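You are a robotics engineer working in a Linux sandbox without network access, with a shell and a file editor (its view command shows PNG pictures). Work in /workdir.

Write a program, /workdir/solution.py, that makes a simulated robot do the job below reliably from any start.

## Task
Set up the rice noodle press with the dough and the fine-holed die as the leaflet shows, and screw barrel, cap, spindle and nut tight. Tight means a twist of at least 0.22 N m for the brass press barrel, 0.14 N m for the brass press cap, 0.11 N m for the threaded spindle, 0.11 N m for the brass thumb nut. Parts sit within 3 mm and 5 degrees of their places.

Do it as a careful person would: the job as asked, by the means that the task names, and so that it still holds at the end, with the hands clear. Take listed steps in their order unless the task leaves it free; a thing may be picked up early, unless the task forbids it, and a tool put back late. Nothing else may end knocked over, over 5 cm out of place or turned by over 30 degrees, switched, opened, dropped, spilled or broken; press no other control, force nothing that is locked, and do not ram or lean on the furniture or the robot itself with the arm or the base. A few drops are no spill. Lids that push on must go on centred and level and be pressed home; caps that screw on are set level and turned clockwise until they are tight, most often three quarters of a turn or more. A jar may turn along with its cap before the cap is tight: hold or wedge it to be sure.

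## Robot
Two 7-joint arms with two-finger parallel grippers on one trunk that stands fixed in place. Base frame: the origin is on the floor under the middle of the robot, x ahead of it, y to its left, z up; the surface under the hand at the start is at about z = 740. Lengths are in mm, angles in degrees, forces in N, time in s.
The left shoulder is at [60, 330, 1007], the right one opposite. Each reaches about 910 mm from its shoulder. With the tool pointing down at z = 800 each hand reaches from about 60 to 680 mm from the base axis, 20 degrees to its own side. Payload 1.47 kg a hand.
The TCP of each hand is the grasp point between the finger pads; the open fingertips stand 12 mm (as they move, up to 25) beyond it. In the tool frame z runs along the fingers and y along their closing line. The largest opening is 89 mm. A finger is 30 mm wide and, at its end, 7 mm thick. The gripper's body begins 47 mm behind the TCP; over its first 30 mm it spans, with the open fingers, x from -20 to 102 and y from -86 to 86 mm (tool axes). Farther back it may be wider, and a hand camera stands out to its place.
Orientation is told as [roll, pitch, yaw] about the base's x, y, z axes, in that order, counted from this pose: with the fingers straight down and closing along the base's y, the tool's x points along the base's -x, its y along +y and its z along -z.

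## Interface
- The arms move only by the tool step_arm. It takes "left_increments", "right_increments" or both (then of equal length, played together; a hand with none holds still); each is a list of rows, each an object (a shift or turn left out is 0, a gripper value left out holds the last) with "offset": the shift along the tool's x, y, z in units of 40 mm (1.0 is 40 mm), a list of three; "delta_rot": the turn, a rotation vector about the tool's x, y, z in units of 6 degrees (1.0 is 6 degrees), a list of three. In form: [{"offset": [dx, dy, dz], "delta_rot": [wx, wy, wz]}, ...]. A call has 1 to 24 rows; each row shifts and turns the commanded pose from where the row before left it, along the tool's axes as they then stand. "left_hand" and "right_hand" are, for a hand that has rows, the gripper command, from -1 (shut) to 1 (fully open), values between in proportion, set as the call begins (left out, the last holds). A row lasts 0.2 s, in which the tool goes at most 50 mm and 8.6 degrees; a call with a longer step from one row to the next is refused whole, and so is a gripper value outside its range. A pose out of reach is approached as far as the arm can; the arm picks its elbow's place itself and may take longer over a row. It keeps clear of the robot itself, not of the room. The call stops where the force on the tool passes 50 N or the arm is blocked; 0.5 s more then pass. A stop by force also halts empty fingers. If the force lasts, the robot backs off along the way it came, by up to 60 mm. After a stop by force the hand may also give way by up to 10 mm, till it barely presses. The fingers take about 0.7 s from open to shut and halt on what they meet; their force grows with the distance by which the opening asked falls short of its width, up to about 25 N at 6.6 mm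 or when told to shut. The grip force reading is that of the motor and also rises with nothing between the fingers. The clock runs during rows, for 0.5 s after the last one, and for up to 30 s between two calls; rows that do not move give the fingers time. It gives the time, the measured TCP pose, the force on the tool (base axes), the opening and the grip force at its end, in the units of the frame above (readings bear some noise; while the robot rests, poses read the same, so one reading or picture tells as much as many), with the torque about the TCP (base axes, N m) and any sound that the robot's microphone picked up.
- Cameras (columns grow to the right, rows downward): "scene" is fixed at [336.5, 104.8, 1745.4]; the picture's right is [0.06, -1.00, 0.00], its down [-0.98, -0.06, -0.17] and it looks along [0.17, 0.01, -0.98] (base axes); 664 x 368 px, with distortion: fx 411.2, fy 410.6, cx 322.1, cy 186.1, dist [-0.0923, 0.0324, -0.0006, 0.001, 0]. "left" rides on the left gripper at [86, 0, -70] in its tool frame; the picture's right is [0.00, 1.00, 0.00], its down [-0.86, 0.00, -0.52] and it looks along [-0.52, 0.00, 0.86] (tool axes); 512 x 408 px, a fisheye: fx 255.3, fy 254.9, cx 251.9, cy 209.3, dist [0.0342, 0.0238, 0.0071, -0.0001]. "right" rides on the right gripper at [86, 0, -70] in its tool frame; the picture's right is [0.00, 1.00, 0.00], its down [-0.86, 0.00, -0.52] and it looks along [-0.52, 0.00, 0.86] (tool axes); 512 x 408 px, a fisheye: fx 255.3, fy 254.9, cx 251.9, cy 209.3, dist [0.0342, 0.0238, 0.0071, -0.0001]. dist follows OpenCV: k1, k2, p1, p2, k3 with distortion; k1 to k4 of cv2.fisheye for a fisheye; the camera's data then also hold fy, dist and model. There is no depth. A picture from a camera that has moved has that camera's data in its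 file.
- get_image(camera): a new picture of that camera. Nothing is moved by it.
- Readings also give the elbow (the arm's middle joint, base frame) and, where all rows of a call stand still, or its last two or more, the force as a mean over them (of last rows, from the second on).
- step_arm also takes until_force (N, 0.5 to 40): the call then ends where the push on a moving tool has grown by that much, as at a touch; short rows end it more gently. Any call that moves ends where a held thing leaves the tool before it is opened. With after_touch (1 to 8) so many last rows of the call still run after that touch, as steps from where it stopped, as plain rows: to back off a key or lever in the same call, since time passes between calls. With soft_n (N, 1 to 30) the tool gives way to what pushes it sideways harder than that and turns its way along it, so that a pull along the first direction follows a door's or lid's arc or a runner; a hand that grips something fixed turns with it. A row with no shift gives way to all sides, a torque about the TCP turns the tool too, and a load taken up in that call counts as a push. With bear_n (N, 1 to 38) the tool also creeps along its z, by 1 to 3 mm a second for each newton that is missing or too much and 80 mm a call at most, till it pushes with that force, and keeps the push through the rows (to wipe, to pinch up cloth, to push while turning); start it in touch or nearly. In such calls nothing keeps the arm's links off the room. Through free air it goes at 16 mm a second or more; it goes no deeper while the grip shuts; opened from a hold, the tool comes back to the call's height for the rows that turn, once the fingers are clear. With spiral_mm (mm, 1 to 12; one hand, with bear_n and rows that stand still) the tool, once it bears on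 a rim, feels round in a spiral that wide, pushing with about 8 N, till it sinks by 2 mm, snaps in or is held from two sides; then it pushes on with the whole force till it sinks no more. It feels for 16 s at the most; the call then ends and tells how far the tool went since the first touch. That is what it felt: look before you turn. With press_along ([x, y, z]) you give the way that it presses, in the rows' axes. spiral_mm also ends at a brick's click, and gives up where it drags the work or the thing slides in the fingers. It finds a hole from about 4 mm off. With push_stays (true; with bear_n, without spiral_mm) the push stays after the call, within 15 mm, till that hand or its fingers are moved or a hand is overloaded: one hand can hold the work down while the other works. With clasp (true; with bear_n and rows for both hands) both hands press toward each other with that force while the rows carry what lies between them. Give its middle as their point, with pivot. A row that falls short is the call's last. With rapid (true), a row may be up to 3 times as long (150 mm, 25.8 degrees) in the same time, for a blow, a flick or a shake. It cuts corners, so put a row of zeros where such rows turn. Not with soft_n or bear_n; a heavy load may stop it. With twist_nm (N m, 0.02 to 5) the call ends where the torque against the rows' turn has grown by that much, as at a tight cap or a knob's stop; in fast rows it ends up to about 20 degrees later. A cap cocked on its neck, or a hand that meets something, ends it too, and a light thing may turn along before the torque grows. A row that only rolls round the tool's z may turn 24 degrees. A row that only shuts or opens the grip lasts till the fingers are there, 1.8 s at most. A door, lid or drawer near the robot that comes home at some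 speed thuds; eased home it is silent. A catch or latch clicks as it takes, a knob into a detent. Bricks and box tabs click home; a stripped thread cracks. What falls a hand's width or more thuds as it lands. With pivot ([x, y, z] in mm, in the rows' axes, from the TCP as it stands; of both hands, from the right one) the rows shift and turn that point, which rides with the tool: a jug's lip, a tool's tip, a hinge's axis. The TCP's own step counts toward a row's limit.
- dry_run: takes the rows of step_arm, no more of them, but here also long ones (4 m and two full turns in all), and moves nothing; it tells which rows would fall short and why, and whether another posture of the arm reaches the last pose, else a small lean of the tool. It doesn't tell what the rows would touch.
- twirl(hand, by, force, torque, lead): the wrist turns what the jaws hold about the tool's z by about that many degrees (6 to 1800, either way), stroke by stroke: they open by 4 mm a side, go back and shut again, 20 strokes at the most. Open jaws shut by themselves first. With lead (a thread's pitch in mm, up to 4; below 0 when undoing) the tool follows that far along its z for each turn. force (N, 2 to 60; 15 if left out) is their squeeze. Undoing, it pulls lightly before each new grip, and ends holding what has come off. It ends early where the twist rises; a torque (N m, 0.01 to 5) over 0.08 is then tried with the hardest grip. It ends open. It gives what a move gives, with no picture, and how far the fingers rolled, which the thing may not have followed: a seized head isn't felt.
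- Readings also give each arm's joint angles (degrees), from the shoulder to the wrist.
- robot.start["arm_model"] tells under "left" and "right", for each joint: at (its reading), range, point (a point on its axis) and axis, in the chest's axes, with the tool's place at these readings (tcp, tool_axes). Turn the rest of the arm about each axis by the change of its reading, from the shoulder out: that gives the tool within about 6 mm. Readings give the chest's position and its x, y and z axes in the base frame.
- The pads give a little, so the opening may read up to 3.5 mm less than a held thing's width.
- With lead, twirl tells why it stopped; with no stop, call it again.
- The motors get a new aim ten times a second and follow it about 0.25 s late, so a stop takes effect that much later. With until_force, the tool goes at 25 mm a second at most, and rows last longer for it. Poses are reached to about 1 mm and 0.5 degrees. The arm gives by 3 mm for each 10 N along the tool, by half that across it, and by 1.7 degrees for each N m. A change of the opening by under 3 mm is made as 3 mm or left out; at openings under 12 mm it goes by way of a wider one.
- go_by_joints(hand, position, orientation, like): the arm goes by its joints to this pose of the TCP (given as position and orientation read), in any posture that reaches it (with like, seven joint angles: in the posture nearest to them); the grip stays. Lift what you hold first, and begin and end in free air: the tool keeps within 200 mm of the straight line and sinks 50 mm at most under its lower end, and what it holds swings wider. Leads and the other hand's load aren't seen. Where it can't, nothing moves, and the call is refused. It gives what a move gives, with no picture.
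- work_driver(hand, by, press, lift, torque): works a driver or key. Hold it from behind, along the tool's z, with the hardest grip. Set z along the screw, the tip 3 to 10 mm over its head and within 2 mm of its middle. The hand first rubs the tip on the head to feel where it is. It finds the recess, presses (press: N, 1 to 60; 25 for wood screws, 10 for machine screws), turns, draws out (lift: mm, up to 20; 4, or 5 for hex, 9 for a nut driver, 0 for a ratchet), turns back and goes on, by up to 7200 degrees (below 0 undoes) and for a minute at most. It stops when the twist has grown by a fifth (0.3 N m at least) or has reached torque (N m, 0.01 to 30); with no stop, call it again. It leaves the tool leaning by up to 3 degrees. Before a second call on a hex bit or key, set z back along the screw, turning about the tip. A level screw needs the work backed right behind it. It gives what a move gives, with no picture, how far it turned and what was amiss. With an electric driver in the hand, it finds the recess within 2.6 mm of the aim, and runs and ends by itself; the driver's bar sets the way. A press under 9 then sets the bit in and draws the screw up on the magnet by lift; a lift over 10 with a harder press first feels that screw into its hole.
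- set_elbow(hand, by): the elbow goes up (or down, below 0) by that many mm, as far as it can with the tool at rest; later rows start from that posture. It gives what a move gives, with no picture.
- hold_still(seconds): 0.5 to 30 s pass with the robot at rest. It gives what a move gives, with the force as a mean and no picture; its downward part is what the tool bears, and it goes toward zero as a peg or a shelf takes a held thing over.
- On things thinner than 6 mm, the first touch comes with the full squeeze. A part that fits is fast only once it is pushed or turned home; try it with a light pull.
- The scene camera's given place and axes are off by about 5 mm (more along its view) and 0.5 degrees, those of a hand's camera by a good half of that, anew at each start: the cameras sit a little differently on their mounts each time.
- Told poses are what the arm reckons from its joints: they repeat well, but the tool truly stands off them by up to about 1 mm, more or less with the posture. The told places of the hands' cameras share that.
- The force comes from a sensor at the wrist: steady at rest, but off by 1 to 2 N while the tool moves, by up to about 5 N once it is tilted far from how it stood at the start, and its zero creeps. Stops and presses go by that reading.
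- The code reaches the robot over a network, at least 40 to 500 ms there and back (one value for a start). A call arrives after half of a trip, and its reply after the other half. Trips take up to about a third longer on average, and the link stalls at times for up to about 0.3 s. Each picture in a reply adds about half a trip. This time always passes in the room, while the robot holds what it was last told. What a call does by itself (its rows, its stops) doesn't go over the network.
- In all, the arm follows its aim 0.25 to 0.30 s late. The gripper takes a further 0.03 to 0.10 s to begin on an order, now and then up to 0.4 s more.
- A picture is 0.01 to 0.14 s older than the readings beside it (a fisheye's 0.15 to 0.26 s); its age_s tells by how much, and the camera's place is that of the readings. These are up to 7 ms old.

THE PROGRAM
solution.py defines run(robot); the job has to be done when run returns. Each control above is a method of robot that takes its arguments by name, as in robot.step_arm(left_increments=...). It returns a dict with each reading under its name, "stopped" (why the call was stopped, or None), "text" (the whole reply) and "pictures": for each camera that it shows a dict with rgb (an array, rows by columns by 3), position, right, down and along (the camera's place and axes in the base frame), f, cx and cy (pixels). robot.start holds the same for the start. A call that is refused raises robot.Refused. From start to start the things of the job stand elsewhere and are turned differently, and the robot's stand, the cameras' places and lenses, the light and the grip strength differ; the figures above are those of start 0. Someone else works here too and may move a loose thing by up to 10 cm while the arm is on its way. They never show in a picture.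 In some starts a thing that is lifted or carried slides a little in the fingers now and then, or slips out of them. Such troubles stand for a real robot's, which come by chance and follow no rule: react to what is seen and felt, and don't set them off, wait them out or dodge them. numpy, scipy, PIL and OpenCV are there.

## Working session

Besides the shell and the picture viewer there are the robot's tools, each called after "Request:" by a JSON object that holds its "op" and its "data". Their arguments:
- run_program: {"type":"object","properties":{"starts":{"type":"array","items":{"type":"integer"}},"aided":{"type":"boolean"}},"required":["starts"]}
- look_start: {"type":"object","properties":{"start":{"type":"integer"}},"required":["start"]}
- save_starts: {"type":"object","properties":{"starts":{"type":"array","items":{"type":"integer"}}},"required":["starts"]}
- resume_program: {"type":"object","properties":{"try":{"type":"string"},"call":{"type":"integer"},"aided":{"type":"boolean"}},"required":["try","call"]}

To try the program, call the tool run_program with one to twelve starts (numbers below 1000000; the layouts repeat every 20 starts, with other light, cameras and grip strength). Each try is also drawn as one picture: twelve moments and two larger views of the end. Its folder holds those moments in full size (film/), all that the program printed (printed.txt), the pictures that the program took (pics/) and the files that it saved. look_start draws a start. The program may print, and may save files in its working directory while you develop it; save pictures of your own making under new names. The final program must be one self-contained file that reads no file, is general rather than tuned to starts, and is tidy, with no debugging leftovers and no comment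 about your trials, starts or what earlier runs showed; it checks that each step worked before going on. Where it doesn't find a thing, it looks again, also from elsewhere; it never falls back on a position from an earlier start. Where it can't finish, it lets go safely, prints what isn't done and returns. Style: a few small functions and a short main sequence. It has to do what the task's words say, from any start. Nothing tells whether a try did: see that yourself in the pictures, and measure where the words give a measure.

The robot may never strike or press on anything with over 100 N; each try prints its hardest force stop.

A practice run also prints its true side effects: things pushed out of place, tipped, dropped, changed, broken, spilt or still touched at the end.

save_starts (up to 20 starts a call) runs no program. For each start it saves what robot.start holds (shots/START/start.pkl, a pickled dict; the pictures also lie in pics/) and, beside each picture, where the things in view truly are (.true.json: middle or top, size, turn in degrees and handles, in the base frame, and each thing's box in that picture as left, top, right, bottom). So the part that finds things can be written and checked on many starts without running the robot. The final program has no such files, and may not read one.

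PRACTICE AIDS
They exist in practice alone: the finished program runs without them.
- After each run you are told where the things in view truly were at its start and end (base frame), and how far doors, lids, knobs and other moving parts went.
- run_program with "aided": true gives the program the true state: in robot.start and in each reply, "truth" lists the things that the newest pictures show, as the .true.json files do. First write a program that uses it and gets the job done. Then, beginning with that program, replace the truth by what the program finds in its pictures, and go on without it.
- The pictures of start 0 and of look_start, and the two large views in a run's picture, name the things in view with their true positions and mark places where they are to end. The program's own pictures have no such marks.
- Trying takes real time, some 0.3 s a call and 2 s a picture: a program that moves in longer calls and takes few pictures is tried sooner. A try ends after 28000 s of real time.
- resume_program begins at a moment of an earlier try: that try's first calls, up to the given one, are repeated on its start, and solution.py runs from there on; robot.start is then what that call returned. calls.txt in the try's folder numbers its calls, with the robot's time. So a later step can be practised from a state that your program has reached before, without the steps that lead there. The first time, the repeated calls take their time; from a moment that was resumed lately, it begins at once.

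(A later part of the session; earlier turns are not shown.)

```bash
cd /workdir; ls; ls dev tmp runs | head -150; cat dev/p1.py
```

```text
dev
pics
runs
shots
solution.py
start0
tmp
dev:
aided1.py
ba.py
cam.py
data.py
lib0.py
mont.py
p1.py
vis.py
vt.py

runs:
002_start0
003_start0
004_start0
005_start0
006_start0
007_start0
008_start0
009_start1
009_start10
009_start18
009_start5
010_start10
011_start1
011_start12
011_start13
011_start15
011_start17
011_start2
011_start3
011_start5
011_start7
011_start8

tmp:
a.png
b.png
ba.py
ba2.py
m.py
m0.png
m12.png
m18.png
m6.png
mounts.pkl
mounts6.pkl
mountsall.pkl
t1.py
t10.py
t11.py
t12.py
t13.py
t14.py
t15.py
t2.py
t3.py
t4.py
t5.py
t6.py
t7.py
t8.py
t9.py
"""Sets up the rice noodle press: fine die, barrel, dough, piston, cap, spindle, crank and nut.

Lengths are in mm and angles in degrees, in the base frame unless said otherwise.
"""
import itertools
from collections import namedtuple

import cv2
import numpy as np
from scipy.optimize import least_squares
from scipy.signal import fftconvolve
from scipy.spatial.transform import Rotation

TABLE = 740.0
UP = np.array([0.0, 0.0, 1.0])
LEVEL = np.eye(3)
DOWN = np.diag([-1.0, 1.0, -1.0])
CELL = 1.5
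BENCH = np.stack(np.meshgrid(np.arange(210, 870, CELL), np.arange(-400, 400, CELL), TABLE, indexing="ij"), -1)[:, :, 0]

# A shape stands on its origin: drums (radius, bottom, top), round holes (radius, height),
# plates (corners, bottom, top) and a wire hoop (radius, height, wire radius).
Shape = namedtuple("Shape", "drums holes plates hoop", defaults=((), (), None))
Pose = namedtuple("Pose", "at axes score", defaults=(LEVEL, 0.0))


def square(half):
    return (half, -half), (half, half), (-half, half), (-half, -half), (half, -half)


STAND = Shape(((34.45, 79, 93.6),), ((27.45, 93.6),), hoop=(69.2, 29.9, 4.25))
HUB = (55, 7), (19, 7.3), (9, 13), (-9, 13), (-13, 9), (-13, -9), (-9, -13), (9, -13), (19, -7.3), (55, -7)
SHAPES = dict(
 fine=(22,Shape(((25.6, 0, 3),))),
 barrel=(0,Shape(((26.2, 2, 78), (25.4, 87, 90)), ((23.2, 90),))),
 dough=(4,Shape(((20.1, 3, 52),))),
 piston=(0,Shape(((21.8, 0, 10), (9.7, 10, 29.7)))),
 cap=(0,Shape(((29.4, 0, 15.7), (14.5, 17, 34)), ((5.9, 32),))),
 spindle=(8,Shape(((5.6, 27, 62), (12, 62, 76), (2.8, 86, 97)))),
 crank=(0,Shape((), plates=((HUB, 10, 10), (square(4.85), 10, 10)))),
 nut=(0,Shape(((12.6, 2, 14.8),), ((3.1, 14.8),))))


def turn(vector):
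    return Rotation.from_rotvec(vector, degrees=True).as_matrix()


def heading(vector):
    return np.degrees(np.arctan2(vector[1], vector[0]))


def wrapped(angle, period=360):
    return (angle + period / 2) % period - period / 2


def fingertip(width):
    """How far the fingertips stand beyond the TCP at an opening."""
    return np.sqrt(55**2 - (width / 2 - 9) ** 2) - 30


def sample(image, pixels):
    """Reads an image at pixels given as column + i * row."""
    spots = np.stack([pixels.real, pixels.imag], -1).astype(np.float32).reshape(-1, pixels.shape[-1], 2)
    return cv2.remap(image, spots, None, cv2.INTER_LINEAR).reshape(pixels.shape + image.shape[2:])


def edge_field(rgb):
    """Edges of evened-out contrast, as complex numbers with twice the angle of their normal."""
    red, green, blue = cv2.split(cv2.GaussianBlur(rgb, (0, 0), 0.8))
    channels = (red + green + blue) / 3, 1.5 * (green - blue), 1.5 * (red - green)
    edges = sum((cv2.Scharr(c, -1, 1, 0) + 1j * cv2.Scharr(c, -1, 0, 1)) ** 2 for c in channels) / 1024
    strength = np.sqrt(abs(edges)) + 1e-6
    return edges / (2 * strength * (cv2.GaussianBlur(strength, (0, 0), 3) + 0.02))


class View:
    """A hand camera's picture with the place that it was taken from."""

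    def __init__(self, picture, tool, width, mount):
        self.picture = picture
        self.remount(mount)
        rgb = picture["rgb"].astype(np.float32)
        gripper_white = np.median(rgb[-20:-4, 150:350], (0, 1)) + 1
        self.rgb = rgb / gripper_white * gripper_white.mean() / (np.median(rgb[:260]) + 1)
        edges = edge_field(self.rgb)
        self.edges = np.dstack([edges.real, edges.imag]).astype(np.float32)
        self.seen = self.past_fingers(tool, width)

    def remount(self, mount):
        """Corrects the told camera place by a shift and a turn in the camera's own axes."""
        told = np.array([self.picture[name] for name in ("right", "down", "along")])
        self.eye = self.picture["position"] + mount[:3] @ told
        self.axes = turn(mount[3:]) @ told

    def pixels(self, points):
        lens = self.picture
        x, y, z = np.moveaxis((points - self.eye) @ self.axes.T, -1, 0)
        off_axis = np.hypot(x, y) + 1e-9
        angle = np.arctan2(off_axis, z)
        scale = angle * np.polyval([*lens["dist"][::-1], 1], angle**2) / off_axis
        return lens["cx"] + lens["f"] * scale * x + 1j * (lens["cy"] + lens["fy"] * scale * y)

    def past_fingers(self, tool, width):
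        """The mask of the pixels that show the room and not the gripper."""
        mask = np.zeros(self.rgb.shape[:2], np.uint8)
        cv2.circle(mask, (round(self.picture["cx"]), round(self.picture["cy"])), 280, 1, -1)
        mask[0] = mask[-52:] = mask[:, 0] = mask[:, -1] = 0
        end = fingertip(width)
        finger = (0, end), (8, end), (22, end - 45), (0, end - 45)
        links = (0, end - 45), (24, end - 45), (45, -50), (0, -50)
        for side, section in itertools.product((-1, 1), (finger, links)):
            corners = np.array([(x, side * (width / 2 + y), z) for x in (-15, 15) for y, z in section])
            spots = self.pixels(tool.at + corners @ tool.axes.T)
            cv2.fillConvexPoly(mask, cv2.convexHull(np.int32([spots.real, spots.imag]).T), 0)
        return cv2.erode(mask, np.ones((7, 7))).astype(np.float32)

    def shows(self, points):
        return sample(self.seen, self.pixels(points)) > 0.9

    def edge_match(self, points, tangents):
        spots = self.pixels(points)
        along = self.pixels(points + tangents) - spots
        along = (along / abs(along)) ** 2
        edges = sample(self.edges, spots)
        return -edges[..., 0] * along.real - edges[..., 1] * along.imag


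def arc(radius, height, middle=0.0, half=np.pi):
    """Points on a level arc, each with its tangent."""
    count = int(4 + half * min(radius, 26) / 1.5)
    angle = middle + half * ((2 * np.arange(count) + 1) / count - 1)
    outward = np.c_[np.cos(angle), np.sin(angle), 0 * angle]
    return np.c_[radius * outward + height * UP, np.cross(UP, outward)]


def line(start, end):
    """Points on a line, each with its tangent."""
    way = np.subtract(end, start)
    points = np.linspace(start, end, int(np.linalg.norm(way) / 3) + 5)[1:-1]
    return np.c_[points, 0 * points + way / np.linalg.norm(way)]


def hidden(points, eye, drums):
    """Which points lie behind one of the drums."""
    covered = np.zeros(len(points), bool)
    ray = eye - points
    nearest = -(points * ray)[:, :2].sum(1) / (ray[:, :2] ** 2).sum(1)
    for radius, bottom, top in drums:
        low, high = (np.maximum(z - points[:, 2], 0) / ray[:, 2] for z in (bottom, top))
        passing = points + np.clip(nearest, low, high)[:, None] * ray
        covered |= (top > points[:, 2] + 2.5) & (np.hypot(*passing.T[:2]) < radius - 0.2)
    return covered


def outline(shape, eye):
    """Points and tangents of the edges of a shape that show from an eye, in the shape's frame."""
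    facing, distance = np.arctan2(eye[1], eye[0]), np.hypot(*eye[:2])
    edges = [arc(radius, height) for radius, height in shape.holes]
    for radius, bottom, top in shape.drums:
        edges.append(arc(radius, top))
        if distance > radius and top > bottom + 3:
            half = np.arccos(radius / distance)
            edges.append(arc(radius, bottom, facing, half))
            for angle in (facing - half, facing + half):
                x, y = radius * np.cos(angle), radius * np.sin(angle)
                edges.append(line([x, y, bottom], [x, y, top]))
    for corners, bottom, top in shape.plates:
        for (x, y), (x2, y2) in zip(corners, corners[1:]):
            edges.append(line([x, y, top], [x2, y2, top]))
            if top > bottom and (eye[0] - x) * (y2 - y) > (eye[1] - y) * (x2 - x):
                face = [x, y, top], [x, y, bottom], [x2, y2, bottom], [x2, y2, top]
                edges += map(line, face, face[1:])
    if shape.hoop:
        radius, height, wire = shape.hoop
        middle, tangent = np.hsplit(arc(radius, height), 2)
        across = np.cross(tangent, eye - middle)
        across *= wire / np.linalg.norm(across, axis=1)[:, None]
        edges += [np.c_[middle + across, tangent], np.c_[middle - across, tangent]]
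    edges = np.vstack(edges)
    return edges[~hidden(edges[:, :3], eye, shape.drums)]


def fit(views, shape, pose, spans, cover=None):
    """The pose near a given one whose outline lies best on the views' edges.

    spans: how far to search along and about the pose's axes. cover: (place, drums) in the line of sight.
    """
    for scale in (1, 0.4, 0.15, 0.05):
        moves = np.array(list(itertools.product(*(np.linspace(-s, s, 9) * scale if s else [0] for s in spans))))
        places, axes = pose.at + moves[:, :3] @ pose.axes.T, pose.axes @ turn(moves[:, 3:])
        total, count = -1e-6 * abs(moves).sum(1), 0
        for view in views:
            edges = outline(shape, (view.eye - pose.at) @ pose.axes)
            points = pose.at + edges[:, :3] @ pose.axes.T
            shown = view.shows(points)
            if cover:
                shown &= ~hidden(points - cover[0], view.eye - cover[0], cover[1])
            if shown.any():
                points, tangents = (half @ axes.transpose(0, 2, 1) for half in np.hsplit(edges[shown], 2))
                total += view.edge_match(places[:, None] + points, tangents).sum(1)
                count += shown.sum()
        best = np.argmax(total)
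        pose = Pose(places[best], axes[best], total[best] / (count + 10))
    return pose


def plane_edges(views, height):
    """The edges that the views show on a level plane over the bench."""
    total, count = 0, 0.2
    for view in views:
        spots = view.pixels(BENCH + height * UP)
        seen = sample(view.seen, spots)
        total, count = total + seen * edge_field(sample(view.rgb, spots)), count + seen
    return total / count


def search(views, shape, height, count=8):
    """The likeliest poses of an upright shape at a height over the bench, best first."""
    edges = outline(shape, 1e5 * UP)
    levels = edges[:, 2].round()
    planes = {level: plane_edges(views, height + level) for level in set(levels)}
    yaws = range(0, 360, 6) if shape.plates else [0]
    votes = np.zeros((len(yaws), *BENCH.shape[:2]), np.float32)
    for (index, yaw), level in itertools.product(enumerate(yaws), planes):
        points, tangents = (half @ turn(yaw * UP).T for half in np.hsplit(edges[levels == level], 2))
        kernel = np.zeros((101, 101), np.complex64)
        np.add.at(kernel, tuple(np.int32(50.5 - points.T[:2] / CELL)), (tangents[:, 0] + 1j * tangents[:, 1]) ** 2)
        votes[index] += fftconvolve(planes[level], kernel, "same").real
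    best = votes.max(0)
    peaks = sorted(zip(*np.nonzero((best == cv2.dilate(best, np.ones((21, 21)))) & (best > 1))), key=best.__getitem__)
    guesses = [Pose(BENCH[peak] + height * UP, turn(yaws[votes[:, peak[0], peak[1]].argmax()] * UP)) for peak in peaks[-count:]]
    spans = 2, 2, 0, 0, 0, 4 if shape.plates else 0
    return sorted((fit(views, shape, guess, spans) for guess in guesses), key=lambda pose: -pose.score)


def solve_mount(views, stand):
    """The camera's mounting error from views of the bare stand, and how badly it explains them."""
    rings = ((STAND._replace(hoop=None), 90), (Shape((), hoop=STAND.hoop), 30))
    guess = np.r_[np.zeros(6), stand[:2]]
    for span in (8, 3, 1.5):
        sightings = []
        for view, (shape, height) in itertools.product(views, rings):
            view.remount(guess[:6])
            found = fit([view], shape, Pose(np.r_[guess[6:], TABLE]), (span, span, span, 0, 0, 0))
            sightings.append((view, height, view.axes @ (found.at + height * UP - view.eye)))

        def misfit(unknown):
            errors = [unknown[:6] / [30, 30, 60, 3, 3, 3]]
            for view, height, seen in sightings:
                view.remount(unknown[:6])
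                error = view.axes @ (np.r_[unknown[6:], TABLE + height] - view.eye) - seen
                errors.append((error - 0.7 * seen * (seen @ error) / (seen @ seen)) * 200 / np.linalg.norm(seen))
            return np.concatenate(errors)

        guess = least_squares(misfit, guess, loss="soft_l1", f_scale=0.3).x
    return guess, np.percentile(abs(misfit(guess)), 80)
```

```bash
cd /workdir; cat dev/lib0.py; echo ------------; cat dev/aided1.py | head -400
```

```text
import numpy as np, cv2, pickle, json
from scipy.spatial.transform import Rotation as Rot
DOWN = np.diag([-1.0, 1.0, -1.0])
def pose_R(rpy):
    return Rot.from_euler('xyz', rpy, degrees=True).as_matrix() @ DOWN
class Bot:
    def __init__(s, robot):
        s.r = robot; s.last = robot.start; s.truth={}; s.upd(robot.start); s.n=0
    def upd(s, rep):
        if 'left_position' in rep: s.last = rep
        t = rep.get('truth')
        if t:
            if isinstance(t, dict): t = t.get('things', t)
            for x in t: s.truth[x['name']] = x
        return rep
    def pos(s, h): return np.array(s.last[h+'_position'], float)
    def R(s, h): return pose_R(s.last[h+'_orientation'])
    def rows(s, h, p, R, mm=45., deg=8., n=None):
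        p0, R0 = s.pos(h), s.R(h)
        p = p0 if p is None else np.array(p, float)
        R = R0 if R is None else R
        w = Rot.from_matrix(R0.T @ R).as_rotvec()
        n = n or max(1, int(np.ceil(max(np.linalg.norm(p-p0)/mm, np.degrees(np.linalg.norm(w))/deg))))
        out = []
        for i in range(n):
            Ri = R0 @ Rot.from_rotvec(w*i/n).as_matrix()
            out.append({'offset': (Ri.T @ (p-p0)/n/40).tolist(), 'delta_rot': (np.degrees(w)/n/6).tolist()})
        return out
    def step(s, h, rows, grip=None, **kw):
        kw[h+'_increments'] = rows
        if grip is not None: kw[h+'_hand'] = float(np.clip(grip/89*2-1, -1, 1))
        return s.upd(s.r.step_arm(**kw))
    def move(s, h, p=None, rpy=None, grip=None, mm=45., deg=8., **kw):
        R = None if rpy is None else (pose_R(rpy) if np.ndim(rpy)==1 else rpy)
        rows = s.rows(h, p, R, mm, deg)
        for i in range(0, len(rows), 24):
            rep = s.step(h, rows[i:i+24], grip, **kw)
            if rep['stopped']: break
        return rep
    def grip(s, h, w, n=1):
        return s.step(h, [{}]*n, w)
    def show(s, h, tag=''):
        l = s.last
        print(tag, 't', l['time'], h, l[h+'_position'], l[h+'_orientation'], 'F', l[h+'_contact_force'], 'T', l[h+'_ft_torque'], 'w', l[h+'_grip_width'], 'gf', l[h+'_gripper_force'], 'j7', l[h+'_joint angles'][6], 'stop', str(l['stopped'])[:70], l.get('sound',''))
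    def pic(s, cam):
        rep = s.upd(s.r.get_image(camera=cam))
        return rep['pictures'][cam]
    def tr(s, *names):
        for n,t in s.truth.items():
            if any(k in n for k in names): print('   TRUE', n, t['centre'], 'yaw', t['yaw'], 'tilt', t['tilt'], t['foot_top_z'])
    def T(s, key):
        return [t for n,t in s.truth.items() if key in n][0]
CAM = np.array([86., 0, -70])
def cam_pose(target, dist, elev, yaw=0):
    """TCP pose so that the hand camera looks at target from dist, looking down by elev degrees."""
    R = pose_R([0, -(58.7-elev), yaw])
    along = R @ np.array([-0.52, 0, 0.854])
    c = np.array(target, float) - dist*along
    return c - R @ CAM, R
np.set_printoptions(precision=2,suppress=True)
def tip(w): return 12+np.sqrt(55**2-(w/2-8.98)**2)-42.04
def fine(b,h,p,rpy,tol=.4,n=6):
    p=np.array(p,float); R=pose_R(rpy)
    b.move(h,p,R)
    for i in range(n):
        e=p-b.pos(h); w=Rot.from_matrix(b.R(h).T@R).as_rotvec()
        if np.hypot(*e[:2])<tol and abs(e[2])<.7: break
        b.step(h,[{'offset':(b.R(h).T@e*.7/40).tolist(),'delta_rot':(np.degrees(w)*.5/6).tolist()},{}])
def snap(b,h):
    b.step(h,[{}]); return b.pic(h)
def ring(b):
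    t=b.T('stand'); a=np.radians(t['yaw']+90)
    return np.array(t['centre'][:2])-4.5*np.array([np.cos(a),np.sin(a)])
def down(b,h,d,f=3,mm=2):
    return b.move(h,b.pos(h)-[0,0,d],None,mm=mm,until_force=f)
def tail(rep):
    print('    >>',[l for l in rep['text'].split('\n') if not l.startswith(('left_','right_','chest','time'))])
def j7(b,h): return b.last[h+'_joint angles'][6]
def yaw(b,h): return b.last[h+'_orientation'][2]
def roll(b,h,deg,per=24,lead=0,grip=None,**kw):
    n=int(np.ceil(abs(deg)/per)); rows=[{'delta_rot':[0,0,deg/n/6],'offset':[0,0,lead*deg/n/360/40]}]*n
    for i in range(0,n,24):
        rep=b.step(h,rows[i:i+24],grip,**kw)
        if rep['stopped']: break
    return rep
def screw(b,h,w,pitch,tq,name,maxs=6):
    tot=0
    for k in range(maxs):
        a=j7(b,h)
        rep=roll(b,h,a+160,24 if k else 15,bear_n=4,twist_nm=tq*.7); tot+=a-j7(b,h); b.show(h,f'stroke {tot:.0f}')
        if rep['stopped']:
            for i in range(6):
                b.step(h,[{}]*2); b.show(h,'still')
                if b.last[h+'_ft_torque'][2]>1.4*tq: break
                roll(b,h,3)
            else: 
                b.grip(h,w+8); roll(b,h,j7(b,h)-160); b.grip(h,0); continue
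            b.grip(h,w+8); snap(b,h); b.tr(name,'stand'); return
        b.grip(h,w+8); b.pic(h); b.tr(name,'stand'); roll(b,h,j7(b,h)-160); b.grip(h,0); b.show(h,'regrip')
SH={'left':np.array([60,330,1007.]),'right':np.array([60,-330,1007.])}
def stretch(h,p,R=DOWN):
    z=R[:,2]; d=np.array(p,float)-246.6*z-SH[h]; a=d@z
    return np.hypot(a,np.linalg.norm(d-a*z)-76.3)
def both(b,pl,pr):
    n=max(len(b.rows('left',pl,DOWN)),len(b.rows('right',pr,DOWN)))
    b.upd(b.r.step_arm(left_increments=b.rows('left',pl,DOWN,n=n)+[{}]*2,right_increments=b.rows('right',pr,DOWN,n=n)+[{}]*2))
PARK={'left':[330,380,1080],'right':[330,-380,1080]}
------------
import numpy as np, cv2, pickle, json
from scipy.spatial.transform import Rotation as Rot
DOWN = np.diag([-1.0, 1.0, -1.0])
def pose_R(rpy):
    return Rot.from_euler('xyz', rpy, degrees=True).as_matrix() @ DOWN
class Bot:
    def __init__(s, robot):
        s.r = robot; s.last = robot.start; s.truth={}; s.upd(robot.start); s.n=0
    def upd(s, rep):
        if 'left_position' in rep: s.last = rep
        t = rep.get('truth')
        if t:
            if isinstance(t, dict): t = t.get('things', t)
            for x in t: s.truth[x['name']] = x
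        return rep
    def pos(s, h): return np.array(s.last[h+'_position'], float)
    def R(s, h): return pose_R(s.last[h+'_orientation'])
    def rows(s, h, p, R, mm=45., deg=8., n=None):
        p0, R0 = s.pos(h), s.R(h)
        p = p0 if p is None else np.array(p, float)
        R = R0 if R is None else R
        w = Rot.from_matrix(R0.T @ R).as_rotvec()
        n = n or max(1, int(np.ceil(max(np.linalg.norm(p-p0)/mm, np.degrees(np.linalg.norm(w))/deg))))
        out = []
        for i in range(n):
            Ri = R0 @ Rot.from_rotvec(w*i/n).as_matrix()
            out.append({'offset': (Ri.T @ (p-p0)/n/40).tolist(), 'delta_rot': (np.degrees(w)/n/6).tolist()})
        return out
    def step(s, h, rows, grip=None, **kw):
        kw[h+'_increments'] = rows
        if grip is not None: kw[h+'_hand'] = float(np.clip(grip/89*2-1, -1, 1))
        return s.upd(s.r.step_arm(**kw))
    def move(s, h, p=None, rpy=None, grip=None, mm=45., deg=8., **kw):
        R = None if rpy is None else (pose_R(rpy) if np.ndim(rpy)==1 else rpy)
        rows = s.rows(h, p, R, mm, deg)
        for i in range(0, len(rows), 24):
            rep = s.step(h, rows[i:i+24], grip, **kw)
            if rep['stopped']: break
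        return rep
    def grip(s, h, w, n=1):
        return s.step(h, [{}]*n, w)
    def show(s, h, tag=''):
        l = s.last
        print(tag, 't', l['time'], h, l[h+'_position'], l[h+'_orientation'], 'F', l[h+'_contact_force'], 'T', l[h+'_ft_torque'], 'w', l[h+'_grip_width'], 'gf', l[h+'_gripper_force'], 'j7', l[h+'_joint angles'][6], 'stop', str(l['stopped'])[:70], l.get('sound',''))
    def pic(s, cam):
        rep = s.upd(s.r.get_image(camera=cam))
        return rep['pictures'][cam]
    def tr(s, *names):
        for n,t in s.truth.items():
            if any(k in n for k in names): print('   TRUE', n, t['centre'], 'yaw', t['yaw'], 'tilt', t['tilt'], t['foot_top_z'])
    def T(s, key):
        return [t for n,t in s.truth.items() if key in n][0]
CAM = np.array([86., 0, -70])
def cam_pose(target, dist, elev, yaw=0):
    """TCP pose so that the hand camera looks at target from dist, looking down by elev degrees."""
    R = pose_R([0, -(58.7-elev), yaw])
    along = R @ np.array([-0.52, 0, 0.854])
    c = np.array(target, float) - dist*along
    return c - R @ CAM, R
np.set_printoptions(precision=2,suppress=True)
def tip(w): return 12+np.sqrt(55**2-(w/2-8.98)**2)-42.04
def fine(b,h,p,rpy,tol=.4,n=6):
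    p=np.array(p,float); R=pose_R(rpy)
    b.move(h,p,R)
    for i in range(n):
        e=p-b.pos(h); w=Rot.from_matrix(b.R(h).T@R).as_rotvec()
        if np.hypot(*e[:2])<tol and abs(e[2])<.7: break
        b.step(h,[{'offset':(b.R(h).T@e*.7/40).tolist(),'delta_rot':(np.degrees(w)*.5/6).tolist()},{}])
def snap(b,h):
    b.step(h,[{}]); return b.pic(h)
def ring(b):
    t=b.T('stand'); a=np.radians(t['yaw']+90)
    return np.array(t['centre'][:2])-4.5*np.array([np.cos(a),np.sin(a)])
def down(b,h,d,f=3,mm=2):
    return b.move(h,b.pos(h)-[0,0,d],None,mm=mm,until_force=f)
def tail(rep):
    print('    >>',[l for l in rep['text'].split('\n') if not l.startswith(('left_','right_','chest','time'))])
def j7(b,h): return b.last[h+'_joint angles'][6]
def yaw(b,h): return b.last[h+'_orientation'][2]
def roll(b,h,deg,per=24,lead=0,grip=None,**kw):
    n=int(np.ceil(abs(deg)/per)); rows=[{'delta_rot':[0,0,deg/n/6],'offset':[0,0,lead*deg/n/360/40]}]*n
    for i in range(0,n,24):
        rep=b.step(h,rows[i:i+24],grip,**kw)
        if rep['stopped']: break
    return rep
def screw(b,h,w,pitch,tq,name,maxs=6):
    tot=0
    for k in range(maxs):
        a=j7(b,h)
        rep=roll(b,h,a+160,24 if k else 15,bear_n=4,twist_nm=tq*.7); tot+=a-j7(b,h); b.show(h,f'stroke {tot:.0f}')
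        if rep['stopped']:
            for i in range(6):
                b.step(h,[{}]*2); b.show(h,'still')
                if b.last[h+'_ft_torque'][2]>1.4*tq: break
                roll(b,h,3)
            else: 
                b.grip(h,w+8); roll(b,h,j7(b,h)-160); b.grip(h,0); continue
            b.grip(h,w+8); snap(b,h); b.tr(name,'stand'); return
        b.grip(h,w+8); b.pic(h); b.tr(name,'stand'); roll(b,h,j7(b,h)-160); b.grip(h,0); b.show(h,'regrip')
SH={'left':np.array([60,330,1007.]),'right':np.array([60,-330,1007.])}
def stretch(h,p,R=DOWN):
    z=R[:,2]; d=np.array(p,float)-246.6*z-SH[h]; a=d@z
    return np.hypot(a,np.linalg.norm(d-a*z)-76.3)
def both(b,pl,pr):
    n=max(len(b.rows('left',pl,DOWN)),len(b.rows('right',pr,DOWN)))
    b.upd(b.r.step_arm(left_increments=b.rows('left',pl,DOWN,n=n)+[{}]*2,right_increments=b.rows('right',pr,DOWN,n=n)+[{}]*2))
PARK={'left':[330,380,1080],'right':[330,-380,1080]}
SG={'left':1,'right':-1}
def run(robot):
    b = Bot(robot); D=[]
    old=b.upd
    def upd(rep):
        x=[l for l in rep['text'].split('\n') if not l.startswith(('left_','right_','chest','time','left joints','right joints','taken','stopped in row'))]
        if x: print('   !!',x)
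        return old(rep)
    b.upd=upd
    try: job(b,D)
    finally: pickle.dump(D,open('data.pkl','wb'))
def job(b,D):
    def shot(tag,h):
        p=b.pic(h); D.append(dict(tag=tag,hand=h,pic=p,tcp=b.pos(h),R=b.R(h),w=b.last[h+'_grip_width'],truth=dict(b.truth)))
    u=lambda h: SG[h]*j7(b,h)
    az=lambda h,p: np.degrees(np.arctan2(p[1]-SH[h][1],p[0]-60))
    def go(h,p,uu=None,turn=0,grip=None,still=0):
        p=np.array(p,float); p0=b.pos(h); R0=b.R(h)
        if uu is not None: turn=uu-u(h)+az(h,p)-az(h,p0)
        if abs(turn)>30: roll(b,h,-turn,grip=grip); turn=0
        rows=b.rows(h,p,pose_R([0,0,yaw(b,h)+turn]))+[{}]*still
        b.step(h,rows,grip)
    def hand(p,z):
        c=np.r_[ring(b),z]
        return min(SG,key=lambda h:max(stretch(h,p),stretch(h,c))-(15 if h==cur[0] else 0))
    cur=[None]
    def use(h):
        if cur[0]!=h:
            o='left' if h=='right' else 'right'
            go(o,PARK[o],-SG[o]*100); cur[0]=h
    def rel(h,k,tag):
        t=b.T(k); print(tag,k,'rel',b.R(h).T@(np.array(t['centre'])-b.pos(h)),'tilt',t['tilt'],t['centre'],t['foot_top_z'],'w',b.last[h+'_grip_width'],'gf',b.last[h+'_gripper_force'],'t',b.last['time'])
    def pull(h,p):
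        p=np.array(p,float)
        while stretch(h,p)>638: p[:2]+=(SH[h]-p)[:2]*.005
        return p
    def fetch(k,w,ztip,zc,xy=None,yw=None,cmd=0):
        b.pic('scene'); t=b.T(k); p=np.r_[t['centre'][:2],ztip+tip(w)]
        h=hand(p,zc); use(h); c=np.r_[ring(b),0]
        away=np.degrees(np.arctan2(*(c-p)[1::-1]))
        if k=='crank': away=t['yaw']
        u1=u(h)+away-yaw(b,h)-az(h,p)+az(h,b.pos(h)); u1=(u1+180)%360-180
        if k=='crank' and abs(u1)>150: u1-=180*np.sign(u1)
        u1=np.clip(u1,-150,150)
        go(h,pull(h,[p[0],p[1],max(b.pos(h)[2],890)]),u1,grip=89 if k=='spindle' else None)
        go(h,[p[0],p[1],t['foot_top_z'][1]+50],grip=w+22,still=2); shot('hover '+k,h); t=b.T(k); p[:2]=t['centre'][:2]
        y=yaw(b,h)
        if k=='crank':
            a=np.radians(t['yaw']); p[:2]-=34*np.array([np.cos(a),np.sin(a)]); y+=(t['yaw']-y+90)%180-90
        if np.hypot(*(p-b.pos(h))[:2])>5: go(h,[p[0],p[1],b.pos(h)[2]],turn=y-yaw(b,h))
        fine(b,h,p,[0,0,y],.6,2); b.grip(h,cmd); shot('gripped '+k,h); rel(h,k,'gripped')
        go(h,b.pos(h)+[0,0,40]); go(h,pull(h,[p[0],p[1],zc]),still=1); shot('lifted '+k,h); rel(h,k,'lifted')
        return h
    def bring(h,k,zc,z,uu=None,y=None):
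        c=np.r_[ring(b),0]
        go(h,c+[0,0,zc],np.clip(u(h),-130,130)); 
        if uu: go(h,c+[0,0,zc],uu)
        if y is not None: go(h,c+[0,0,zc],turn=(y-yaw(b,h)+45)%90-45)
        y=yaw(b,h) if y is None else yaw(b,h)+(y-yaw(b,h)+45)%90-45
        b.step(h,[{}]); shot('above '+k,h); rel(h,k,'above'); c=np.r_[ring(b),0]
        t=b.T(k); e=np.array(t['centre'])-b.pos(h)
        if k=='crank': a=np.radians(t['yaw']); e[:2]-=34*np.array([np.cos(a),np.sin(a)])
        ex=b.R(h)[:,0]@e
        if np.linalg.norm(e)>60: raise RuntimeError('dropped '+k)
        if abs(ex)>1.2: c=c-ex*b.R(h)[:,0]
        fine(b,h,c+[0,0,z],[0,0,y])
    def screw2(h,w,lead,tq,k):
        p0=b.pos(h); tot=0; b.show(h,'touch '+k)
        for i in range(7):
            a=min(u(h)+150,1020-tot); stop=False
            if a>10: roll(b,h,a,24,bear_n=4); tot+=a; b.show(h,f'stroke {tot:.0f}')
            if tot>1005:
                seq=[]
                while u(h)>-150:
                    a=12 if not seq or seq[-1]<.5*tq else 4
                    b.step(h,[{'delta_rot':[0,0,a/6]}],bear_n=8); tot+=a; seq.append(b.last[h+'_ft_torque'][2])
                    if seq[-1]>=1.6*tq or len(seq)>20: stop=True; break
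                print('  tighten',k,round(tot),seq); b.show(h)
            b.grip(h,w+8)
            if stop: break
            roll(b,h,u(h)-150); fine(b,h,p0-[0,0,lead*tot/360],[0,0,yaw(b,h)],.5,1); b.grip(h,0)
        b.grip(h,89 if k!='nut' else 40); shot('done '+k,h); b.tr(k,'stand')
    both(b,[430,170,1000],[430,-150,1000]); shot('survey','left'); shot('survey','right')
    both(b,[600,170,980],[600,-170,980]); shot('survey','left'); shot('survey','right')
    c=np.r_[ring(b),0]
    h='left' if c[1]>0 else 'right'; use(h)
    for z,uu in ((930,-120),(860,-120),(860,0),(860,120),(930,120),(930,0)):
        go(h,np.r_[ring(b),z],uu*SG[h],still=2); shot('cal',h)
    def after(h,z,k):
        b.grip(h,89); go(h,np.r_[ring(b),z],still=2); shot('after '+k,h); b.tr(k)
    h=fetch('fine',51,761,885); bring(h,'fine',885,862); down(b,h,8,2,2); b.grip(h,58); after(h,875,'fine')
    h=fetch('barrel',52,790,930); bring(h,'barrel',930,909,150); down(b,h,15,4,3); screw2(h,52,2,.22,'barrel'); after(h,950,'barrel')
    h=fetch('dough',41,783,990,cmd=35); bring(h,'dough',990,981); down(b,h,981-915-tip(36),2,5); b.show(h); b.grip(h,46); after(h,960,'dough')
    h=fetch('piston',20,757,965); bring(h,'piston',965,958); down(b,h,958-939,2,3); b.show(h); b.grip(h,26); after(h,950,'piston')
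    h=fetch('cap',60,743,950); bring(h,'cap',950,940,150); down(b,h,15,3,3); screw2(h,60,3,.14,'cap'); after(h,975,'cap')
    h=fetch('spindle',24,802,1025); bring(h,'spindle',1025,1017,150); down(b,h,20,3,3); screw2(h,24,6,.11,'spindle')
    for uu in (-120,0,120): go(h,np.r_[ring(b),1005],uu,still=2); shot('square',h)
    after(h,1035,'spindle'); y=b.T('spindle')['yaw']
    h=fetch('crank',25,741,1038); bring(h,'crank',1038,1034,y=y); down(b,h,35,3,3); b.show(h,'crank down')
    shot('set crank',h); rel(h,'crank','set')
    if b.T('crank')['foot_top_z'][0]>986:
        b.step(h,[{}]*3,bear_n=5,spiral_mm=2); b.show(h,'spiral')
    b.grip(h,40); shot('done crank',h); b.tr('crank','spindle'); go(h,np.r_[ring(b),1038],still=2); shot('after crank',h)
    go(h,pull(h,np.r_[ring(b),1070]))
    h=fetch('nut',25,743,1075); go(h,pull(h,np.r_[ring(b),1075]),np.clip(u(h),-130,130)); bring(h,'nut',1040,1036,150); down(b,h,20,3,2)
    shot('set nut',h); rel(h,'nut','set'); screw2(h,25,1.5,.11,'nut')
    go(h,pull(h,np.r_[ring(b),1080]),still=2); shot('end',h)
```

```bash
cd /workdir; cat dev/data.py dev/vt.py; echo -----; cat tmp/t9.py; echo -----; cat tmp/t10.py; echo ------; cat tmp/t11.py
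```

```text
import pickle,glob,numpy as np,cv2
S11=[1,2,3,5,7,8,12,13,15,17]
def run(s,n='011'): return pickle.load(open(f'/workdir/runs/{n}_start{s}/data.pkl','rb'))
def T(d,k): return [v for n,v in d['truth'].items() if k in n][0]
def ring(d):
    t=T(d,'stand'); a=np.radians(t['yaw']+90)
    return np.array(t['centre'][:2])-4.5*np.array([np.cos(a),np.sin(a)])
def sheet(ims,cols,out='/workdir/tmp/a.png',labels=None,sc=1,rot=True):
    o=[]
    for i,im in enumerate(ims):
        im=np.ascontiguousarray(im[::-1,::-1] if rot else im)
        if im.dtype!=np.uint8: im=np.clip(im*255.,0,255).astype(np.uint8)
        if im.ndim==2: im=np.dstack([im]*3)
        im=cv2.resize(im,None,fx=sc,fy=sc,interpolation=cv2.INTER_CUBIC if sc>=1 else cv2.INTER_AREA)
        if labels: cv2.putText(im,str(labels[i]),(3,14),0,.5,(0,255,255),1)
        o.append(im)
    H=max(i.shape[0] for i in o);W=max(i.shape[1] for i in o)
    o=[cv2.copyMakeBorder(i,0,H-i.shape[0],0,W-i.shape[1],0) for i in o]
    while len(o)%cols: o.append(o[0]*0)
    cv2.imwrite(out,np.vstack([np.hstack(o[j:j+cols]) for j in range(0,len(o),cols)])[:,:,::-1])
import sys; sys.path.insert(0,'/workdir/dev')
from data import *
from p1 import *
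import pickle,time
np.set_printoptions(precision=2,suppress=True,linewidth=200)
def V(d,m=np.zeros(6)): return View(d['pic'],Pose(d['tcp'],d['R']),d.get('w',88.7),m)
def draw(v,items,sc=3,half=90,c=None):
    im=v.picture['rgb'].copy(); im[v.seen==0]=im[v.seen==0]*.7+np.array([0,0,70])
    if c is None: c=v.pixels(items[0].mean(0)[None])[0]
    x0,y0=int(c.real)-half,int(c.imag)-half
    M=np.array([[sc,0,-x0*sc],[0,sc,-y0*sc]],float); o=cv2.warpAffine(im,M,(int(2*half*sc),)*2,flags=cv2.INTER_CUBIC)
    for P,col in zip(items,[(0,255,255),(255,0,255),(0,255,0)]*5):
        for p in v.pixels(P): cv2.circle(o,(int(round((p.real-x0)*sc)),int(round((p.imag-y0)*sc))),1,col,-1)
    return o
def pts(v,sh,p): return p.at+outline(sh,(v.eye-p.at)@p.axes)[:,:3]@p.axes.T
-----
import sys; sys.path.insert(0,'/workdir/dev')
from vt import *
MM=pickle.load(open('tmp/mountsall.pkl','rb'))
def tint(views,shape,pose):
    cols=[]
    for view in views:
        points=pose.at+outline(shape,(view.eye-pose.at)@pose.axes)[:,:3]*[.8,.8,1]@pose.axes.T
        cols.append(sample(view.rgb,view.pixels(points))[view.shows(points)])
    r,g,b=np.vstack(cols).T+.05
    return np.r_[np.percentile((g-b)/g,[25,50,75]),np.median((r-g)/r),np.median(g)]
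import collections
TR=collections.defaultdict(list);FA=collections.defaultdict(list);HV=collections.defaultdict(list)
for s in S11:
    D=run(s); sv=[V(d,MM[s,d['hand']]) for d in D[:4]]
    for k,(z,sh) in SHAPES.items():
        c=search(sv,sh,z); n=3 if k=='fine' else 1
        for i,q in enumerate(c[:n+2]): (TR if i<n else FA)[k].append(np.r_[q.score,tint(sv,sh,q)])
        for d in D:
            if d['tag']=='hover '+k:
                v=V(d,MM[s,d['hand']]); tr=T(d,k); p=np.r_[tr['centre'][:2],740+z]
                if k=='crank': p-=34.5*turn(tr['yaw']*UP)[:,0]
                q=fit([v],sh,Pose(p,turn(tr['yaw']*UP)),(3,3,0,0,0,0)); HV[k].append(np.r_[q.score,tint([v],sh,q)])
    print(s,'table',[np.round(tint([v],SHAPES['nut'][1],Pose(np.array([480,30,725.])))[1],2).item() for v in sv[:2]])
for k in TR:
    print(k,'true',np.min(TR[k],0),np.max(TR[k],0),'hover',np.min(HV[k],0),np.max(HV[k],0)); f=np.array(FA[k]); print('   false',*f[np.argsort(-f[:,0])[:4]])
-----
import sys; sys.path.insert(0,'/workdir/dev')
from vt import *
MM=pickle.load(open('tmp/mountsall.pkl','rb'))
def bare(view, stand):
    shades = np.log(cv2.GaussianBlur(view.rgb, (0, 0), 1.5) + 0.05)
    hues = np.diff(shades)
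    near = BENCH[::8, ::8].reshape(-1, 3)
    near = near[(np.linalg.norm(near - stand, axis=1) < 220) & view.shows(near)]
    usual = np.median(sample(hues, view.pixels(near)), 0)
    slope = np.hypot(*np.gradient(shades[..., 1]))
    plain = (np.linalg.norm(hues - usual, axis=2) < 0.06) & (slope < 0.03)
    return cv2.morphologyEx(view.seen * plain, cv2.MORPH_OPEN, np.ones((5, 5)))
def clutter(views, stand):
    cells = BENCH[::6, ::6]
    masks=[bare(v,stand) for v in views]
    top = np.zeros(cells.shape[:2]); solid=True
    for height in range(0, 160, 10):
        solid &= ~np.any([sample(m, v.pixels(cells + height * UP)) > 0.9 for v, m in zip(views, masks)], 0)
        top += 10 * solid
    return top,masks
ims=[]
for s in (1,13,5):
    D=run(s); sv=[V(d,MM[s,d['hand']]) for d in D[:10]]
    top,masks=clutter(sv,np.r_[ring(D[0]),740])
    for i in (0,1,2):
        im=sv[i].picture['rgb'].copy(); im[masks[i]>0]=im[masks[i]>0]*[.5,1,.5]; ims.append(cv2.resize(im,None,fx=.85,fy=.85))
    ims.append(cv2.applyColorMap(cv2.resize((top*1.59).astype(np.uint8),None,fx=4.7,fy=4.7,interpolation=0),cv2.COLORMAP_JET)[:,:,::-1])
sheet(ims,4)
------
import sys; sys.path.insert(0,'/workdir/dev')
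from vt import *
import json,glob,copy
out=[]
for s in range(20):
    t=json.load(open(glob.glob(f'shots/{s}/pics/*scene.true.json')[0])); t=t['things'] if isinstance(t,dict) else t
    c=ring(dict(truth={x['name']:x for x in t})); r=min(np.hypot(c[0]-60,c[1]-y) for y in(330,-330)); out.append(round(np.hypot(r-76.3,1045+246.6-1007)))
print('stretch at 1045',out)
M=pickle.load(open('tmp/mounts6.pkl','rb')); MM=pickle.load(open('tmp/mountsall.pkl','rb'))
def specks(view,pose):
    x,y=np.mgrid[-24:24:.5,-24:24:.5]
    face=sample(view.rgb[...,1],view.pixels(pose.at+np.dstack([x,y,0*x+3])))
    dips=cv2.GaussianBlur(face,(0,0),1)/cv2.GaussianBlur(face+.01,(0,0),4)
    return int(((dips==cv2.erode(dips,np.ones((9,9))))&(dips<.95)&(abs(np.hypot(x,y)-17)<4.5)).sum())
SEAT=dict(barrel=83,cap=161,spindle=168)
def stack(ks):
    dr=[];ho=[]
    for k in ks:
        sh,z=(STAND,0) if k=='stand' else (SHAPES[k][1],SEAT[k]); dr+=[(r,a+z,b+z) for r,a,b in sh.drums]; ho+=[(r,a+z) for r,a in sh.holes]
    return Shape(dr,ho,hoop=STAND.hoop if 'stand' in ks else None)
ST=dict(fine=1,barrel=1,dough=2,piston=2,cap=2,spindle=3,crank=4,nut=4); ALL=['stand','barrel','cap','spindle']
import collections; L=collections.defaultdict(list)
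for s in S11:
    D=run(s); sv=[V(d,MM[s,d['hand']]) for d in D[:4]]
    c=sorted(search(sv,SHAPES['fine'][1],22)[:3],key=lambda p:p.at[1]); d=[d for d in D if d['tag']=='hover fine'][0]
    print(s,[max(specks(v,p) for v in sv if v.shows(p.at[None])) for p in c],specks(V(d,MM[s,d['hand']]),c[1]),end=' | ')
    for k,(z,sh) in SHAPES.items():
        g=[d for d in D if d['tag']=='gripped '+k and (s,d['hand']) in M]; a=[d for d in D if d['tag']=='above '+k]
        if not g or a[0]['w']<5: continue
        g,a=g[0],a[0]; m=MM[s,g['hand']]; v=V(g,m); A=g['R']@DOWN
        if k=='crank' and A[:,0]@turn(T(g,k)['yaw']*UP)[:,0]<0: A=A@turn(180*UP)
        p=fit([v],sh,Pose(np.r_[g['tcp'][:2],740+z],A),(3,2,0,0,0,0)); rel=g['R'].T@(p.at-g['tcp'])
        v=V(a,m); p0=Pose(a['tcp']+a['R']@rel,a['R']@g['R'].T@A); p1=fit([v],sh,p0,(6,0,6,0,8,0)); s0=fit([v],sh,p0,(.3,0,0,0,0,0)).score
        P=pts(v,sh,p0); P=np.r_[P,np.c_[P[:,:2],0*P[:,2]+p0.at[2]]]; sp=v.pixels(P); mk=np.ones(v.seen.shape,np.uint8); cv2.fillConvexPoly(mk,cv2.convexHull(np.int32([sp.real,sp.imag]).T),0); v.seen*=cv2.erode(mk,np.ones((7,7)))
        c0=np.r_[ring(a),740]; q=fit([v],stack(ALL[:ST[k]]),Pose(c0),(5,5,0,0,0,0)); q2=fit([v],stack(ALL[min(ST[k]-1,2):ST[k]])._replace(hoop=None),q,(1.5,1.5,0,0,0,0))
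        L[k].append(np.r_[rel[1],(A.T@g['R']@a['R'].T@(p1.at-p0.at))[[0,2]],Rotation.from_matrix(p0.axes.T@p1.axes).as_rotvec(degrees=True)[1],p.score,s0/p1.score,q.score,q2.score,(a['R'].T@(q2.at-q.at))[:2]])
print('\n y, dx,dz,tilt, score, ratio, press score, top score, top-all')
for k in L: print(k,len(L[k]),'\n  ',np.mean(L[k],0),'\n  ',np.std(L[k],0),np.min(L[k],0)[4:8])
```

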